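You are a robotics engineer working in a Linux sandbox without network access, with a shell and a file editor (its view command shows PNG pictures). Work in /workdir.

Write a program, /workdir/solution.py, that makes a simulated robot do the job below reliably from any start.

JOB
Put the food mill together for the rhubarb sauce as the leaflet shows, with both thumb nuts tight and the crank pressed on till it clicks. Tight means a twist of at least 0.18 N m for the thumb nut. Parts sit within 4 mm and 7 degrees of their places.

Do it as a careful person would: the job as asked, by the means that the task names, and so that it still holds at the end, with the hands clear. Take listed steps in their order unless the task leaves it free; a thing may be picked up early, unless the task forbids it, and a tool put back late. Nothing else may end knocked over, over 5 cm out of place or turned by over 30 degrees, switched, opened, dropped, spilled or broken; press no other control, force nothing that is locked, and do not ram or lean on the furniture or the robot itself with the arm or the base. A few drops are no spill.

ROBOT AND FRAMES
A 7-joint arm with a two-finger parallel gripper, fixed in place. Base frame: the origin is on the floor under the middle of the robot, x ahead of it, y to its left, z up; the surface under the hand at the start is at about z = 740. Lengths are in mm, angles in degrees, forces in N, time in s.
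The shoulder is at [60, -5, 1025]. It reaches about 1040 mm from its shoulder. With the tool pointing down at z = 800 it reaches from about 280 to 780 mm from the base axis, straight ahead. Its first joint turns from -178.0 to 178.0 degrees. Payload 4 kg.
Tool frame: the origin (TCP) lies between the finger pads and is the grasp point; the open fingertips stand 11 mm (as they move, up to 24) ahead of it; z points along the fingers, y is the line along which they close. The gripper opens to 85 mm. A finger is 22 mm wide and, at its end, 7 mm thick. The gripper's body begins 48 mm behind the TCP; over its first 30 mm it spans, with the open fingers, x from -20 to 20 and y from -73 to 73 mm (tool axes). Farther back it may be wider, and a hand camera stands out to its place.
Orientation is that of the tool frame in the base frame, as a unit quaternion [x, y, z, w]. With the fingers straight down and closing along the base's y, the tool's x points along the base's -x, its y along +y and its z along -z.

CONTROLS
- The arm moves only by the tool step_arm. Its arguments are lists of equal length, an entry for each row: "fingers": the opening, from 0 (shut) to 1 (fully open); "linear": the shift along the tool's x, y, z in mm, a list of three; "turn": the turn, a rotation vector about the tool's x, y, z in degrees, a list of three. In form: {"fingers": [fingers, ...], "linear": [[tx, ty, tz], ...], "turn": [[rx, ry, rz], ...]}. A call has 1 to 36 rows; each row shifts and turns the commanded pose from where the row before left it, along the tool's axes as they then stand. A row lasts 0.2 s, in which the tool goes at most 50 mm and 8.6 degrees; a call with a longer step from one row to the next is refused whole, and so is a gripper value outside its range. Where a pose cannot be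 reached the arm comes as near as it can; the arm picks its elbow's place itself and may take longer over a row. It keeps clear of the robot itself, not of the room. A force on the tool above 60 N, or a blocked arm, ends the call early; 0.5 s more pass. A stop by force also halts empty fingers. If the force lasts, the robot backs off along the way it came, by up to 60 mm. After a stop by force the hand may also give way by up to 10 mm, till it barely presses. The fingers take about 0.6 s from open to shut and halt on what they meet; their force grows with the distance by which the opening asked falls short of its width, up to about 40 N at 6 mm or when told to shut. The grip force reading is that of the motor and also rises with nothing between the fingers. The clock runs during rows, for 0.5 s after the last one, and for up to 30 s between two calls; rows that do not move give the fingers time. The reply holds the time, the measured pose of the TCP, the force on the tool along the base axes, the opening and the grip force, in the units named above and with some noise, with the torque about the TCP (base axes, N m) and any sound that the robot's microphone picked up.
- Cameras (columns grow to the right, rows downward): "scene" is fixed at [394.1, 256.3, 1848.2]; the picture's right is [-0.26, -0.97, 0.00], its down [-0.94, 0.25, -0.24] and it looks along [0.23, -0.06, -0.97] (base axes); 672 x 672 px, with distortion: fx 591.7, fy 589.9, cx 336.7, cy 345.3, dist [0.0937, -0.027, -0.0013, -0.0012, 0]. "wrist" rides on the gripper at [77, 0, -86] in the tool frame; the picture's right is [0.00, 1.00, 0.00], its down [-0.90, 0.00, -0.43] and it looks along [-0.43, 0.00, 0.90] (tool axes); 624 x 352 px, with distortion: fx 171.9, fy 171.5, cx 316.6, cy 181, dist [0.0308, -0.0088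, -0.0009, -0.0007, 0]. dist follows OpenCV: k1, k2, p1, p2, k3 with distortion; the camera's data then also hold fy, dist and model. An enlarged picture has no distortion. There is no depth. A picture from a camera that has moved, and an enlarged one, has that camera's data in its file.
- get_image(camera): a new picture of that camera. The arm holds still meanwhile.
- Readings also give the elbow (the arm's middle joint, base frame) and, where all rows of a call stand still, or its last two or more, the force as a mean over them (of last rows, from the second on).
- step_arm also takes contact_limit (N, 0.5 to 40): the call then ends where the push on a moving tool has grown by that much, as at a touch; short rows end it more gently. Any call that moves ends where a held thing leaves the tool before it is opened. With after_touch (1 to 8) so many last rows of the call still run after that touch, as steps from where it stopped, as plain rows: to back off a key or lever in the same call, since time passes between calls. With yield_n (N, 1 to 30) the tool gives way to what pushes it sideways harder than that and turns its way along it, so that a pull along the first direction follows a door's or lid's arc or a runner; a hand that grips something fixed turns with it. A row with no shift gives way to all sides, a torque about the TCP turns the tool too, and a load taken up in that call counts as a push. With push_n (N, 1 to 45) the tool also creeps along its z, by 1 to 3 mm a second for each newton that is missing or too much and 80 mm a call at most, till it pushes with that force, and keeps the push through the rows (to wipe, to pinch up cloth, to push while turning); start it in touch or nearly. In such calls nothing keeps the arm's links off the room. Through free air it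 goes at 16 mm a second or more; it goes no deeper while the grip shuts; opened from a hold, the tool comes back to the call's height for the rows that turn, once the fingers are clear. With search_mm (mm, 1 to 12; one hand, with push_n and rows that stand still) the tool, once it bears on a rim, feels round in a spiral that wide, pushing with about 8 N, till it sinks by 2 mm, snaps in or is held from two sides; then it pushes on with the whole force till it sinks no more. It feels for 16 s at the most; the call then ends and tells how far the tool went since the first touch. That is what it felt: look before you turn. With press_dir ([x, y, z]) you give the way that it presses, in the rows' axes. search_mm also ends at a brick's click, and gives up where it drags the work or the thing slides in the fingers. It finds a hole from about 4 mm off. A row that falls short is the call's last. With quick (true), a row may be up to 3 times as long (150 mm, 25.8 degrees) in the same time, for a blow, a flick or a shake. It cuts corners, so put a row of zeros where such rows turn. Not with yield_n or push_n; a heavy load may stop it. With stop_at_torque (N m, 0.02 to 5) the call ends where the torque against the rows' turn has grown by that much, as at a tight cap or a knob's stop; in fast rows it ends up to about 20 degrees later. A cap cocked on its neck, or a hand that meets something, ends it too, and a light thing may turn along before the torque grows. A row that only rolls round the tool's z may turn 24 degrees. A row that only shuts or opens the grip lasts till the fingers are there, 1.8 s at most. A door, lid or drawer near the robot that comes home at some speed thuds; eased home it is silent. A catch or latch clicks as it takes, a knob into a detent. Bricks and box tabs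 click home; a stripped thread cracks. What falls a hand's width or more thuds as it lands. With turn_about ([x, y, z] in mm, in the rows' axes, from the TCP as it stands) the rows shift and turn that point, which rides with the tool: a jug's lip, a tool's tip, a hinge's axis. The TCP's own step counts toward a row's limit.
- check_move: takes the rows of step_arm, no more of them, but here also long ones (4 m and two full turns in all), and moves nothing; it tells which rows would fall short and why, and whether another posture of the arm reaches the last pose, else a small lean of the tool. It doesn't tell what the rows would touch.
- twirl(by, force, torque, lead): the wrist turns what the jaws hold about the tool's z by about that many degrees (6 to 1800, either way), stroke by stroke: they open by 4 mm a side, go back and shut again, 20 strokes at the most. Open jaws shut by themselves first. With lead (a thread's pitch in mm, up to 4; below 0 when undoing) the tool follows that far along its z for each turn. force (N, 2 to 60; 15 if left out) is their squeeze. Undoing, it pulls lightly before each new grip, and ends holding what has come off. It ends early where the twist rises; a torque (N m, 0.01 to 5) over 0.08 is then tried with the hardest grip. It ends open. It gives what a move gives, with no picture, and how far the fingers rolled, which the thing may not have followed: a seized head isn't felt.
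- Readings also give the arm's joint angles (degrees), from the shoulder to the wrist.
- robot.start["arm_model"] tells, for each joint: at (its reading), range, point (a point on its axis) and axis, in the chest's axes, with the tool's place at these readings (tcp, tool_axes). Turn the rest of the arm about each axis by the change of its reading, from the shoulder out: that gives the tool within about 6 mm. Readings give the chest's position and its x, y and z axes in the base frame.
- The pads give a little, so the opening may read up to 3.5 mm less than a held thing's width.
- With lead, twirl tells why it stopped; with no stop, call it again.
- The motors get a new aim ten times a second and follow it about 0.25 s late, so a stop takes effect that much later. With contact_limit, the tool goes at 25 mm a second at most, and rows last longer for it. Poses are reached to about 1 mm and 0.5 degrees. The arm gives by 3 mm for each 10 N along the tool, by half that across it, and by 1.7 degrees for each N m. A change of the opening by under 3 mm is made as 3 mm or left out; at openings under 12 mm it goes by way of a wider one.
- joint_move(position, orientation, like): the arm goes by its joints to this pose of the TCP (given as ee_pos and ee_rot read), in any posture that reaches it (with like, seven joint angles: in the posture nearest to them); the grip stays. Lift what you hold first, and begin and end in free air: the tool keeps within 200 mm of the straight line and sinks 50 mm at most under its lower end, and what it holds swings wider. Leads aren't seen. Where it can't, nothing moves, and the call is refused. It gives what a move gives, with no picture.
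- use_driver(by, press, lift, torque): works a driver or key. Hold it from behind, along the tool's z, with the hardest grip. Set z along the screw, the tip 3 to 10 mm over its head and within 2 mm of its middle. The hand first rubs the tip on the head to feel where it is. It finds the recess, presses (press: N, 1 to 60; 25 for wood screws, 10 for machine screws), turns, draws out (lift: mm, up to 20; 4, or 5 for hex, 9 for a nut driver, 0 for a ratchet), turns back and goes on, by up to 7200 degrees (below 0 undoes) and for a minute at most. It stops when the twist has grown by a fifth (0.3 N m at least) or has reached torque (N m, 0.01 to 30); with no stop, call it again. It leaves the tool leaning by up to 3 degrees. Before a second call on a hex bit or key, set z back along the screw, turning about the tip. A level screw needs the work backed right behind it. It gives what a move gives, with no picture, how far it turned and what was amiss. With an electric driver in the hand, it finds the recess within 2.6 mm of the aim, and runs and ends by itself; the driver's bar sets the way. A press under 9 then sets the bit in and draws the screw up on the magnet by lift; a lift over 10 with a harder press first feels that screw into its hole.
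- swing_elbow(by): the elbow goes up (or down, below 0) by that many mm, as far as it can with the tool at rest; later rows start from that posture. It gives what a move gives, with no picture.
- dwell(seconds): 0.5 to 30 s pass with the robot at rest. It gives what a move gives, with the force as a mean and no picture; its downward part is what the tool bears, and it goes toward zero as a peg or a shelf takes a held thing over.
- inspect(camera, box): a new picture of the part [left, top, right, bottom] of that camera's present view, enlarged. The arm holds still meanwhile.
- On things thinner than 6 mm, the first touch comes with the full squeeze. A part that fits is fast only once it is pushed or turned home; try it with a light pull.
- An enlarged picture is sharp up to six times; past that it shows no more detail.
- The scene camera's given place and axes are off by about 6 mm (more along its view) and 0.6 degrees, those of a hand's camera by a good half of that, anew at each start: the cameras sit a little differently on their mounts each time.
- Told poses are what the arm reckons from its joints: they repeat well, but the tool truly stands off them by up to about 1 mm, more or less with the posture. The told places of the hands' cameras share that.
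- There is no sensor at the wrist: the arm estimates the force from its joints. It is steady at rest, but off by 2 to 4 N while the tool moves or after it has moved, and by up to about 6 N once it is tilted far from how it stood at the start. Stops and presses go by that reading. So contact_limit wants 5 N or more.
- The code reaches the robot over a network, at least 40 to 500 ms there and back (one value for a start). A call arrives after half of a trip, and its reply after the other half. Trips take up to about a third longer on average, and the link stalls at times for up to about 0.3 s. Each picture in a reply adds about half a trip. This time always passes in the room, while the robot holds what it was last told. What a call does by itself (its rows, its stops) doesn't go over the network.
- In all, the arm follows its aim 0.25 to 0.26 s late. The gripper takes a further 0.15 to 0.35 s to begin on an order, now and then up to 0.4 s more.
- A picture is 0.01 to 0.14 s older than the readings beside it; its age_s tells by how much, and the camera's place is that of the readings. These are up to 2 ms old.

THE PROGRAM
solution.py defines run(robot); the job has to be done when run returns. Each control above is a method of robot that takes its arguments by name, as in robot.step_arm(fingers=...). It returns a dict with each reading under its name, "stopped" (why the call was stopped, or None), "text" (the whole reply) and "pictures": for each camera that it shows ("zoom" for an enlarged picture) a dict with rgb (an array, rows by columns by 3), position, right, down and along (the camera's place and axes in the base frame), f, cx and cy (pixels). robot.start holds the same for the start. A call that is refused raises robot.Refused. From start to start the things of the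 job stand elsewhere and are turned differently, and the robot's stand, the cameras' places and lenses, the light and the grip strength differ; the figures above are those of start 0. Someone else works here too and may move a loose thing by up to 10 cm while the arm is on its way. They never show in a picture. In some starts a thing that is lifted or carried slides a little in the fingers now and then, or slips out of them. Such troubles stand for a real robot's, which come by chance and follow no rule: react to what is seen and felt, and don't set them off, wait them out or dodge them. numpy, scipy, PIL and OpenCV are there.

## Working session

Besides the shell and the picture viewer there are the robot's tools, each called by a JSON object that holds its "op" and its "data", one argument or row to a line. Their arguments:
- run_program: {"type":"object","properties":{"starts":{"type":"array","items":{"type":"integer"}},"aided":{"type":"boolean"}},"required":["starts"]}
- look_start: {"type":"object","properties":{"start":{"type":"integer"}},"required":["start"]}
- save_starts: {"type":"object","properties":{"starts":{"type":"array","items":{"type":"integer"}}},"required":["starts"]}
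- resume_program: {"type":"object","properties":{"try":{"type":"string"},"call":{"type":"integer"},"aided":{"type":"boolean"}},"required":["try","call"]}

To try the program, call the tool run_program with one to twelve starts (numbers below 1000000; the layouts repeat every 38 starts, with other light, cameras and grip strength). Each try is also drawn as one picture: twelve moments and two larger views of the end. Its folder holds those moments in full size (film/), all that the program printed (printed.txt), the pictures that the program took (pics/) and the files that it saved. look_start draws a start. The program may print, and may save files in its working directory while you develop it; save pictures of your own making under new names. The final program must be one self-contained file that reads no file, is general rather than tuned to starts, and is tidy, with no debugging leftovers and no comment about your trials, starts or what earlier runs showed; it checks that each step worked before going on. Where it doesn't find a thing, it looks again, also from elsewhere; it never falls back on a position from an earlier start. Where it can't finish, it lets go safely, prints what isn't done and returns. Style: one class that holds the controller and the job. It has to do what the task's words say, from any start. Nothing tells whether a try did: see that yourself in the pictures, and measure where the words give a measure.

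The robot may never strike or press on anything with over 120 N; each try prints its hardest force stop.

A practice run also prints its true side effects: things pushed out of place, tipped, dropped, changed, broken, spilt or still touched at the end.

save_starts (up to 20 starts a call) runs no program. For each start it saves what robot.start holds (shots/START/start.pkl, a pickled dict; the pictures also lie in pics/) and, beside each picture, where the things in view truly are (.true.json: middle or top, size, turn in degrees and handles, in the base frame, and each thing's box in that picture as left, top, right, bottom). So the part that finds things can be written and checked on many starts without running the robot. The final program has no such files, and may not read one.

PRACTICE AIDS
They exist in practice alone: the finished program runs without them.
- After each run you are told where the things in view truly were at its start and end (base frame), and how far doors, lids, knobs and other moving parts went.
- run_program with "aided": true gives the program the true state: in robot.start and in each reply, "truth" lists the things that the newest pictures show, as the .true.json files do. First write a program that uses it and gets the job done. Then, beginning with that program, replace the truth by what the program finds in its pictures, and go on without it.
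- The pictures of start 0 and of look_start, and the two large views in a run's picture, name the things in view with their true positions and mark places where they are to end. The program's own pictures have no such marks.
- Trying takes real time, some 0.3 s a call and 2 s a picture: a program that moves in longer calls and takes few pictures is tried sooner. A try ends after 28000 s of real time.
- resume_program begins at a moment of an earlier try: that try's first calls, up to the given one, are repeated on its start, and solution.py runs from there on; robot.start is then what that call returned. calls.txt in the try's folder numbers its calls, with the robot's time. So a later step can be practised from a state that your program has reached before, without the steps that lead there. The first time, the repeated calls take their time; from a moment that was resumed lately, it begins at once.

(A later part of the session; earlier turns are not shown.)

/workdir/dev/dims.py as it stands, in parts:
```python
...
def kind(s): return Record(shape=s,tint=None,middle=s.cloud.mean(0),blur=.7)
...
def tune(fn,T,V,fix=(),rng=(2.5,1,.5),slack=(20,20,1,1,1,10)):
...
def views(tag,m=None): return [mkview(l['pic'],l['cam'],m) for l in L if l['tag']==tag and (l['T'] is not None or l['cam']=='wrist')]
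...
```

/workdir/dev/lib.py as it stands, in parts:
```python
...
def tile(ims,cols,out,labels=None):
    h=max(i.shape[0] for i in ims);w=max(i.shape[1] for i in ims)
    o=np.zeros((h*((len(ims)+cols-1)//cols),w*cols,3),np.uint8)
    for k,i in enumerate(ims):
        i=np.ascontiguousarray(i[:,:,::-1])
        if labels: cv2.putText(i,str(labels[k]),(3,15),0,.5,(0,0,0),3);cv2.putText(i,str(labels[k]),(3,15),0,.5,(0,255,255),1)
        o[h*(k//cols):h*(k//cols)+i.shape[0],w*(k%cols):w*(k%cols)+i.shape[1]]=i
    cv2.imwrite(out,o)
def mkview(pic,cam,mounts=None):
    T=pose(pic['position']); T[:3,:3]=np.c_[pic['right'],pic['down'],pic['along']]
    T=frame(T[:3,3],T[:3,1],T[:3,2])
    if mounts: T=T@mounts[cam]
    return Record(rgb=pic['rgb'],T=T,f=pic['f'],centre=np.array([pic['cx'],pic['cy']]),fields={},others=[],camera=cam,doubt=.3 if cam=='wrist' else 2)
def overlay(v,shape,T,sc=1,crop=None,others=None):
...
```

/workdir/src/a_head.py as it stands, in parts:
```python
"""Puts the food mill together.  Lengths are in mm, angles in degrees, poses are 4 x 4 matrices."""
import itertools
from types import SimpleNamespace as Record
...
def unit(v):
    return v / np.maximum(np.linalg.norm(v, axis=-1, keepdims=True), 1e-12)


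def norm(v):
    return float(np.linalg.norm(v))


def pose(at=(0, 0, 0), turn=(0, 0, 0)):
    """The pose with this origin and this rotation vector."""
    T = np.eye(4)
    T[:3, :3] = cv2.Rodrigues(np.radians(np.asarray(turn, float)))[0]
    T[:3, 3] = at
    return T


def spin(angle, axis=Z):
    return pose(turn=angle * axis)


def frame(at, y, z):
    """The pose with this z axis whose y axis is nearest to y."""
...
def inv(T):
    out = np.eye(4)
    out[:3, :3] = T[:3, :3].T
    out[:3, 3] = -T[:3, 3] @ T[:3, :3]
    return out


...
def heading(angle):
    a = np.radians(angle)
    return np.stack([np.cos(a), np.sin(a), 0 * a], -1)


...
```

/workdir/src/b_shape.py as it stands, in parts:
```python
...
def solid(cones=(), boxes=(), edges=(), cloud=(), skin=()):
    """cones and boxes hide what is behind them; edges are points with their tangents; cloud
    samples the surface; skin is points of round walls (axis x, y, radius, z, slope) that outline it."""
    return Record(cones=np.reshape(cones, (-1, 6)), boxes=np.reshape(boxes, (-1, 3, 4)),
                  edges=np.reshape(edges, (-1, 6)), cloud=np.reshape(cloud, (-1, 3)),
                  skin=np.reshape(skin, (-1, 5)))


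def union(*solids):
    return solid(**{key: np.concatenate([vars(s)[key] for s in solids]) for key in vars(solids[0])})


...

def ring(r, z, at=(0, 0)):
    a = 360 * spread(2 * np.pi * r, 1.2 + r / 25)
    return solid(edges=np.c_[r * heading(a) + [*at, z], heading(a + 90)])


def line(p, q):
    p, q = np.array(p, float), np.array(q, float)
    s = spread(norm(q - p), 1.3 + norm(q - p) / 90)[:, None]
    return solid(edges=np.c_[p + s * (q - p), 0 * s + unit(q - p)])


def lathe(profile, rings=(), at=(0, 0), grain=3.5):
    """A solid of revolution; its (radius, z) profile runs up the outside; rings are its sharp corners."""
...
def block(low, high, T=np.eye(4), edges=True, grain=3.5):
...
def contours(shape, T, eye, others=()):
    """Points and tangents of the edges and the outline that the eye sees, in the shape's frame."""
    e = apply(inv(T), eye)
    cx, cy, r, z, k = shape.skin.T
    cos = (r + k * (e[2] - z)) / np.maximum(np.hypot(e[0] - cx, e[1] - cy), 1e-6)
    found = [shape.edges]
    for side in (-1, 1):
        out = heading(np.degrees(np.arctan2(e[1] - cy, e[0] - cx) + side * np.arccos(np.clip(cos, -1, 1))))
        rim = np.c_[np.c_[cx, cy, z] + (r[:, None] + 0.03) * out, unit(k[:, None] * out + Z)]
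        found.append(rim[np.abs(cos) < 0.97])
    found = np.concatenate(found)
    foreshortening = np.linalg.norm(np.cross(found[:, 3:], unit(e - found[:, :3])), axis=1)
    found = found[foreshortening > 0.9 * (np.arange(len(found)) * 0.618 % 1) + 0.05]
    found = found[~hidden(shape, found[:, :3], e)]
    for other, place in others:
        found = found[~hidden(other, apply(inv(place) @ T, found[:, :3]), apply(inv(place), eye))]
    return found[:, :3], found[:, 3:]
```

```bash
cd /workdir; python3 - <<'E'
s=open('src/b_shape.py').read()
s=s.replace("edges=np.reshape(edges, (-1, 6))","edges=np.reshape(edges, (-1, 7))")
s=s.replace('''edges are points with their tangents; cloud
    samples the surface; skin is points of round walls (axis x, y, radius, z, slope) that outline it."""''','''edges are points with their tangents and, on a wire,
    its signed radius; cloud samples the surface; skin is points of round walls (axis x, y, radius, z, slope)."""''')
s=s.replace('''def ring(r, z, at=(0, 0)):''','''def ring(r, z, at=(0, 0), wire=0):''').replace("heading(a + 90)])","heading(a + 90), 0 * a + wire])").replace("0 * s + unit(q - p)])","0 * s + unit(q - p), 0 * s])")
s=s.replace("    found = [shape.edges]\n","""    points, tangents, wire = np.split(shape.edges, [3, 6], axis=1)
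    found = [np.c_[points + wire * unit(np.cross(tangents, e - points)), tangents]]
""")
open('src/b_shape.py','w').write(s)
E
cat > dev/dims2.py <<'E'
__name__='x'
exec(open('/workdir/dev/dims.py').read())
m=pickle.load(open('/workdir/dev/m18.pkl','rb'))
def pan(R=62.3,zr=55,w=1.9,ro=44,z0=10,ri=37,zi=3,rs=42,zs=7,ez=57,ew=11,eb=49,fz=16.5,fr=11.7):
    return union(lathe([(ri,0),(ro+1,0),(ro+1,z0-1),(ro,z0),(R+.5,zr),(R-1,zr),(rs,z0),(rs,zs),(ri,zi),(ri,0)],(7,8)),ring(R,zr,wire=w),ring(R,zr,wire=-w),
      *[lathe([(fr,0),(fr,fz),(0,fz+.4)],(1,),70*heading(a)[:2]) for a in (90,210,330)],
      *[union(block([s*63,-ew,eb],[s*84,ew,ez]),lathe([(3,ez),(3,70.8),(1.8,72),(0,72)],(2,),(s*74,0))) for s in (-1,1)])
def bowl(rf=30,zf=5,rm=47,zm=20,R=52,zr=44.8,ri=48.2,zi=45):
    return lathe([(rf,0),(rf,zf),(rm,zm),(R,zr),(50,46),(ri,zi),(rm-3.5,zm+1),(25,4.6),(0,4.6)],(0,3,5))
def paddle(a0=-50,a1=50,z0=3,z1=21,R=38,hr=11,hz=27.4):
    o=[lathe([(hr,0),(hr,hz),(6,28),(6,89.3),(4.5,91),(0,91)],(0,1,2,3,4))]
    for h in (0,180):
        a=np.linspace(a0,a1,9)+h; z=np.linspace(z0,z1,9)[:,None]*Z; P=R*heading(a)+z; Q=11*heading(a)+z
        o+=[line(p,q) for p,q in zip(P,P[1:])]+[line(P[0],Q[0]),line(P[-1],Q[-1])]
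    return union(*o)
def crank(hr=11,hz=18,L=44,e=50,aw=7,a0=0,a1=4,k0=6,k1=7.5,z1=11,k2=10.7,z2=19.5,k3=11,z3=26,k4=9.2,z4=31.2,k5=7):
    return union(lathe([(6.2,12),(6.2,1.5),(7.7,0),(hr,0.3),(hr,hz-1),(hr-1,hz),(0,hz)],(1,3,4)),block([9,-aw,a0],[e,aw,a1]),
      lathe([(k0,a1),(k1,z1),(k2,z2),(k3,z3),(k4,z4),(k5,33),(0,33)],(0,),(L,0)))
ims=[]
def show(V,K,T,ids,h=430):
    for i in ids:
        a=overlay(V[i],K.shape,T,1,5); ims.append(overlay(V[i],K.shape,T,min(h/a.shape[0],600/a.shape[1]),5)[::-1,::-1])
V=views('mill pan',m); K,T=tune(pan,pose([577.8,438.8,748],[0,0,-176.4]),V[1:7],rng=(1.5,.7,.4),slack=(2,2,.3,.2,.2,2)); show(V,K,T,(0,5,6))
V=views('sauce bowl',m); K,T=tune(bowl,pose([368.6,379.3,748]),V[1:7],fix=('R','zr','ri','zi'),slack=(2,2,.3,.2,.2,.01)); show(V,K,T,(6,))
V=views('mill paddle',m)
best=max(((fit(kind(paddle()),pose([369.9,-42.3,748],[0,0,y]),V[1:8],(1,1,.3,.2,.2,10))) for y in range(-180,0,10)),key=lambda x:x[1])
K,T=tune(paddle,best[0],V[1:8],fix=('hr','hz'),slack=(2,2,.3,.2,.2,5)); show(V,K,T,(0,7))
V=views('mill crank',m); K=kind(crank())
def H(y,t): return pose([488,-262,760],y*Z)@spin(t,X)@pose([-22,0,-16.5])
best=max((fit(K,H(-137,t),V[1:7],reaches=(5,4,3,2,1,1)) for t in (81,-81)),key=lambda x:x[1])
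K,T=tune(crank,best[0],V[1:8],rng=(1.5,.8,.4),slack=(5,)*6); show(V,K,T,(0,5,6))
tile(ims,3,'/workdir/pics/a.png')
E
time python3 dev/dims2.py
```

```text
pan {'R': 64.38, 'zr': 53.9, 'w': -0.02, 'ro': 45.76, 'z0': 8.5, 'ri': 37.0, 'zi': 3.0, 'rs': 43.2, 'zs': 7.6, 'ez': 57.04, 'ew': 10.78, 'eb': 49.52, 'fz': 14.98, 'fr': 11.94} 
   [577.76 438.74 748.  ] [  -0.18    0.04 -176.44] 0.78
bowl {'rf': 28.9, 'zf': 6.6, 'rm': 46.3, 'zm': 19.0, 'R': 52, 'zr': 44.8, 'ri': 48.2, 'zi': 45} 
   [368.52 379.33 747.61] [ 0.01  0.12 -0.  ] 0.94
paddle {'a0': -50.1, 'a1': 50.1, 'z0': 3.7, 'z1': 19.8, 'R': 38.0, 'hr': 11, 'hz': 27.4} 
   [369.79 -42.31 747.67] [ -0.05   0.01 -50.09] 0.87
crank {'hr': 10.76, 'hz': 17.92, 'L': 44.08, 'e': 51.6, 'aw': 5.96, 'a0': -0.14, 'a1': 4.46, 'k0': 5.78, 'k1': 7.58, 'z1': 11.48, 'k2': 10.78, 'z2': 19.36, 'k3': 10.62, 'z3': 27.82, 'k4': 9.36, 'z4': 31.14, 'k5': 4.7} 
   [ 514.86 -259.48  758.27] [  40.41  -91.33 -112.91] 0.87
real	0m27.952s
user	0m27.791s
sys	0m0.215s
```

View /workdir/pics/a.png

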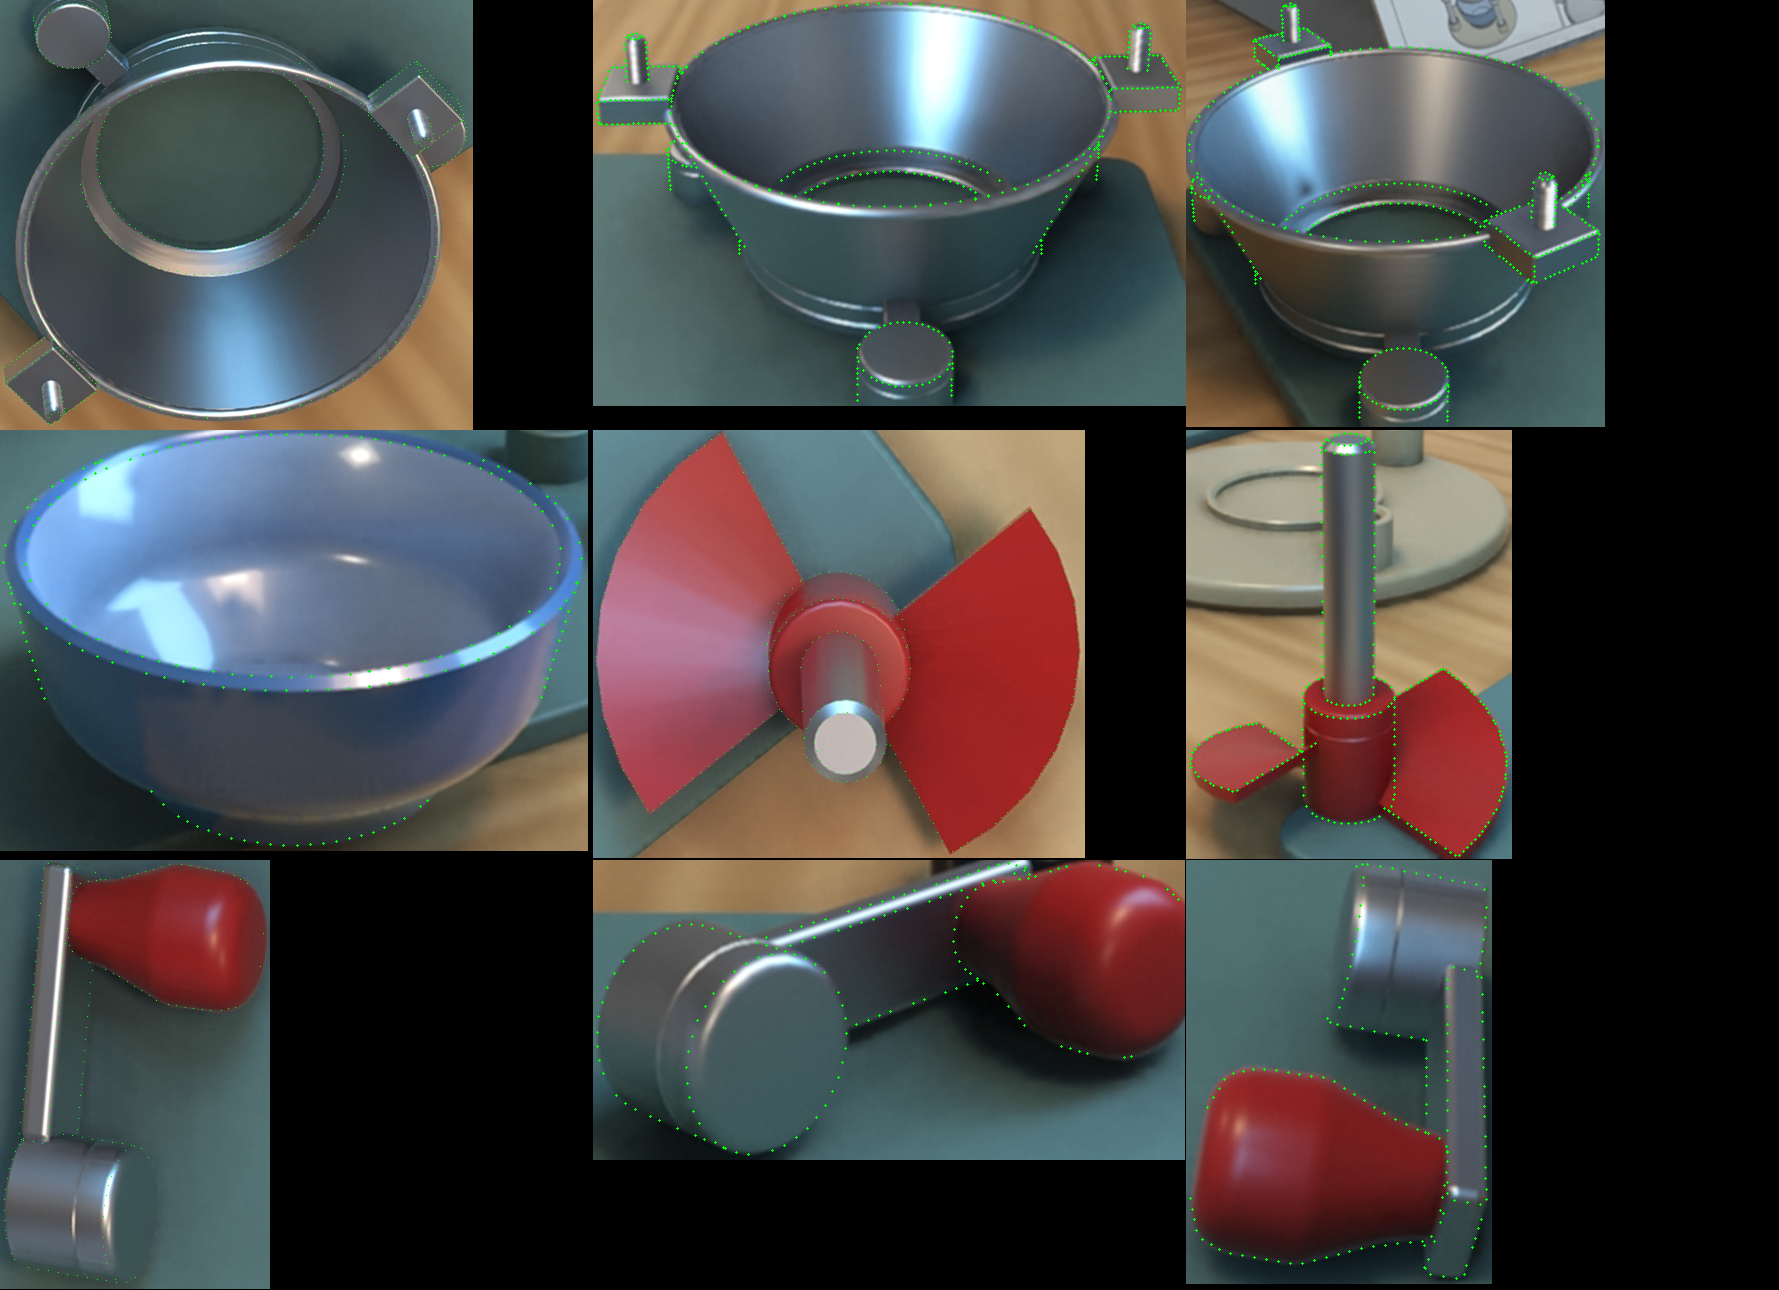

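```bash
cd /workdir; cat > src/c_parts.py <<'E'


# ---------------------------------------------------------------- the hand and the parts

SOCKETS = 70 * heading(np.array([90, 210, 330]))
STUDS = 74 * heading(np.array([0, 180]))
SIEVE_HOLES = np.concatenate([r * heading(np.linspace(0, 360, int(np.pi * r / 2), endpoint=False)) + 3 * Z
                              for r in range(13, 38, 4)])


def fingertip(opening):
    """How far the fingertips stand ahead of the TCP."""
    return np.sqrt(57.15 ** 2 - (opening / 2 - 5.4) ** 2) - 32.9


@functools.cache
def hand(opening):
    """The gripper and its camera in the tool's frame; the first two boxes are the pads."""
    def link(a, b, width, thickness, side):
        a, b = np.array([0, side * a[0], a[1]]), np.array([0, side * b[0], b[1]])
        return block([-width, -thickness, -4], [width, thickness, norm(b - a) + 5], frame(a, Y, b - a), False, 60)

    tip, y = fingertip(opening), opening / 2
    knuckle = (56 + 0.16 * y, -66 - 0.55 * y)
    pieces = [block([-11, s * y, tip - 38], [11, s * (y + 7), tip], edges=False, grain=60) for s in (-1, 1)]
    for s in (-1, 1):
        pieces += [link((y + 5, tip - 12), (y + 9, tip - 38), 8, 5, s),
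                   link((y + 8, tip - 44), (y + 25, tip - 51), 14, 6.5, s),
                   link((12.7, -77), (y + 7.5, tip - 46), 19, 6, s),
                   link(knuckle, (y + 25, tip - 51), 14, 6.5, s), link((30, -84), knuckle, 10, 8, s)]
    return union(*pieces, block([-20, -30, -80], [20, 30, -48], edges=False, grain=60),
                 block([-40, -44, -300], [40, 44, -70], edges=False, grain=60))


CAMERA_BOX = block([40, -26, -122], [100, 26, -74], edges=False, grain=60)


def board(*extras):
    edges = [line([-140, s * 135, 8], [140, s * 135, 8]) for s in (-1, 1)]
    edges += [line([s * 155, -120, 8], [s * 155, 120, 8]) for s in (-1, 1)]
    return union(block([-155, -135, 4], [155, 135, 8], edges=False, grain=4.5), *edges, *extras)


def blade(start):
    angles, rise = start + np.linspace(0, 100, 9), np.linspace(3.7, 19.8, 9)[:, None] * Z
    outer, inner = 38 * heading(angles) + rise, 11 * heading(angles) + rise
    pieces = [line(p, q) for p, q in zip([inner[0], *outer], [*outer, inner[-1]])]
    for p, q in zip(outer, outer[1:]):
        T = frame((p + q) / 2, q - p, np.cross((p + q) * [1, 1, 0], q - p))
        pieces.append(block([-27, -3, -2.8], [-0.5, 3, -1.5], T, edges=False))
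    return union(*pieces)


def goldness(rgb):
    """Brass against wood and board, with the gaps between a spring's coils closed."""
    r, g, b = np.moveaxis(np.log(cv2.GaussianBlur(rgb, (0, 0), 0.8).astype(np.float32) + 6), 2, 0)
    gold = np.clip(np.minimum(g - b - 0.15, 2.3 * g - 1.3 * r - b), 0.25, 0.6)
    return 3 * cv2.morphologyEx(gold, cv2.MORPH_CLOSE, cv2.getStructuringElement(cv2.MORPH_ELLIPSE, (15, 15)))


def kind(name, shape, period=0, tint=None, blur=0.7):
    """period is the turn about z after which the part looks the same; 0 for a round one."""
    middle = (shape.cloud.min(0) + shape.cloud.max(0)) / 2 * (1 if name == "crank" else Z)
    return Record(name=name, shape=shape, period=period, tint=tint, blur=blur, middle=middle,
                  radius=np.linalg.norm(shape.cloud - middle, axis=1).max())


STAND = kind("stand", union(
    lathe([(86, 0), (86, 9), (84.5, 10), (35.5, 10), (35.5, 14), (32.5, 13.5), (32.3, 10), (0, 10)], (1, 4, 5)),
    *[lathe([(11.8, 10), (11.8, 29.2), (9, 30), (7.2, 28.3), (7.2, 10)], (1, 3), at[:2]) for at in SOCKETS]), 120)
BOWL = kind("bowl", lathe([(0, 0), (29, 0), (29, 6.5), (46.3, 19), (52, 44.8), (50, 46), (48.1, 45), (42.8, 20),
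                           (25, 4.6), (0, 4.6)], (1, 4, 6)))
LEG = kind("leg", lathe([(0, 0), (5.2, 0), (7, 1.8), (7, 83.2), (5.2, 85), (0, 85)], (1, 2, 3, 4)))
PAN = kind("pan", union(
    lathe([(37, 0), (46, 0), (46, 7.5), (45.3, 8.5), (64.8, 53), (63.3, 54), (42.5, 8), (42, 4), (37, 3.2), (37, 0)],
          (8,)),
    ring(64.3, 54, wire=1.4), ring(64.3, 54, wire=-1.4),
    *[lathe([(11.9, 0), (11.9, 15), (0, 15.8)], (1,), at[:2]) for at in SOCKETS],
    *[block([s * 64, -10.9, 49.3], [s * 84, 10.9, 57]) for s in (-1, 1)],
    *[lathe([(3, 57), (3, 70.8), (1.8, 72), (0, 72)], (2,), at[:2]) for at in STUDS]), 360)
DISC = kind("sieve disc", lathe([(0, 0), (41, 0), (41, 2.9), (6, 3), (6, 21.4), (4.4, 23), (0, 23)], (2, 4, 5)))
PADDLE = kind("paddle", union(
    lathe([(0, 0), (11, 0), (11, 27.4), (6, 28), (6, 89.4), (4.5, 91), (0, 91)], (1, 2, 3, 4, 5)),
    blade(0), blade(180)), 180)
SPRING = kind("spring", union(lathe([(0, 0.6), (9, 0.6), (9, 21.4), (0, 21.4)]),
                              *[ring(7.8, z, wire=w) for z in (1.4, 20.6) for w in (-1.3, 1.3)]), tint=goldness, blur=1)
BRIDGE = kind("bridge", union(block([-84, -11, 0], [84, 11, 6.8]),
                              ring(6.7, 6.8), *[ring(3.55, 6.8, at[:2]) for at in STUDS]), 180)
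NUT = kind("thumb nut", lathe([(3.3, 15), (3.3, 0), (7.5, 0), (7.5, 5), (12.6, 5.3), (12.6, 14.5), (3.3, 15)],
                              (0, 1, 2, 4, 5)), blur=0.9)
CRANK = kind("crank", union(
    lathe([(6.2, 12), (6.2, 1.5), (7.7, 0), (10.9, 0.3), (10.9, 17), (10, 18), (0, 18)], (1, 3, 4)),
    block([9, -6, 0], [51.6, 6, 4.5]),
    lathe([(5.8, 4.5), (7.6, 11.5), (10.8, 19.4), (10.7, 27.8), (9.4, 31.1), (5, 33), (0, 33)], (0, 4), (44, 0))), 360)
PARTS_BOARD = kind("parts board", board(
    *[lathe([(6, 8), (6, 19), (0, 20)], (1,), at) for at in ((-85, 70), (-105, -20))],
    *[block([100, y - 4, 8], [140, y + 4, 16], edges=False) for y in (-50, 50)]), 360, blur=1.5)
PAN_BOARD = kind("pan board", board(
    *[lathe([(11.6, 8), (11.6, 22), (8, 22)], (1,), (x, -100)) for x in (-110, -60, -10)]), 360, blur=1.5)
E
sed -i 's/^import itertools/import functools\nimport itertools/' src/a_head.py
python3 - <<'E'
exec(open('/workdir/dev/lib.py').read())
m=pickle.load(open('/workdir/dev/m18.pkl','rb'))
L=pickle.load(open('/workdir/runs/004_start18/log.pkl','rb'))
def wire(s):
    o=[]
    for B in s.boxes:
        half=1/np.linalg.norm(B[:,:3],axis=1); T=np.eye(4);T[:3]=B*half[:,None]; o.append(block(-half,half,inv(T),grain=100))
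    return union(*o)
ims=[]
for i,w in ((46,85),(50,25),(49,25)):
    l=L[i];v=mkview(l['pic'],l['cam'],m);T=pose(l['st']['ee_pos'],Rotation.from_quat(l['st']['ee_rot']).as_rotvec(degrees=True))
    ims.append(overlay(v,wire(hand(w) if i!=49 else union(hand(w),CAMERA_BOX)),T,1.3)[(100 if i==49 else 0):750])
L=pickle.load(open('/workdir/runs/005_start18/log.pkl','rb'))
v=mkview(L[10]['pic'],'scene',m); T,s=fit(PARTS_BOARD,pose([500,-170,740]),[v],(9,9,.1,.1,.1,3));print(T[:3,3],s)
ims.append(overlay(v,PARTS_BOARD.shape,T,1.25)[100:750])
tile(ims,2,'pics/a.png')
E
```

```text
[ 499.98 -170.2   739.99] 0.831237317256555
```

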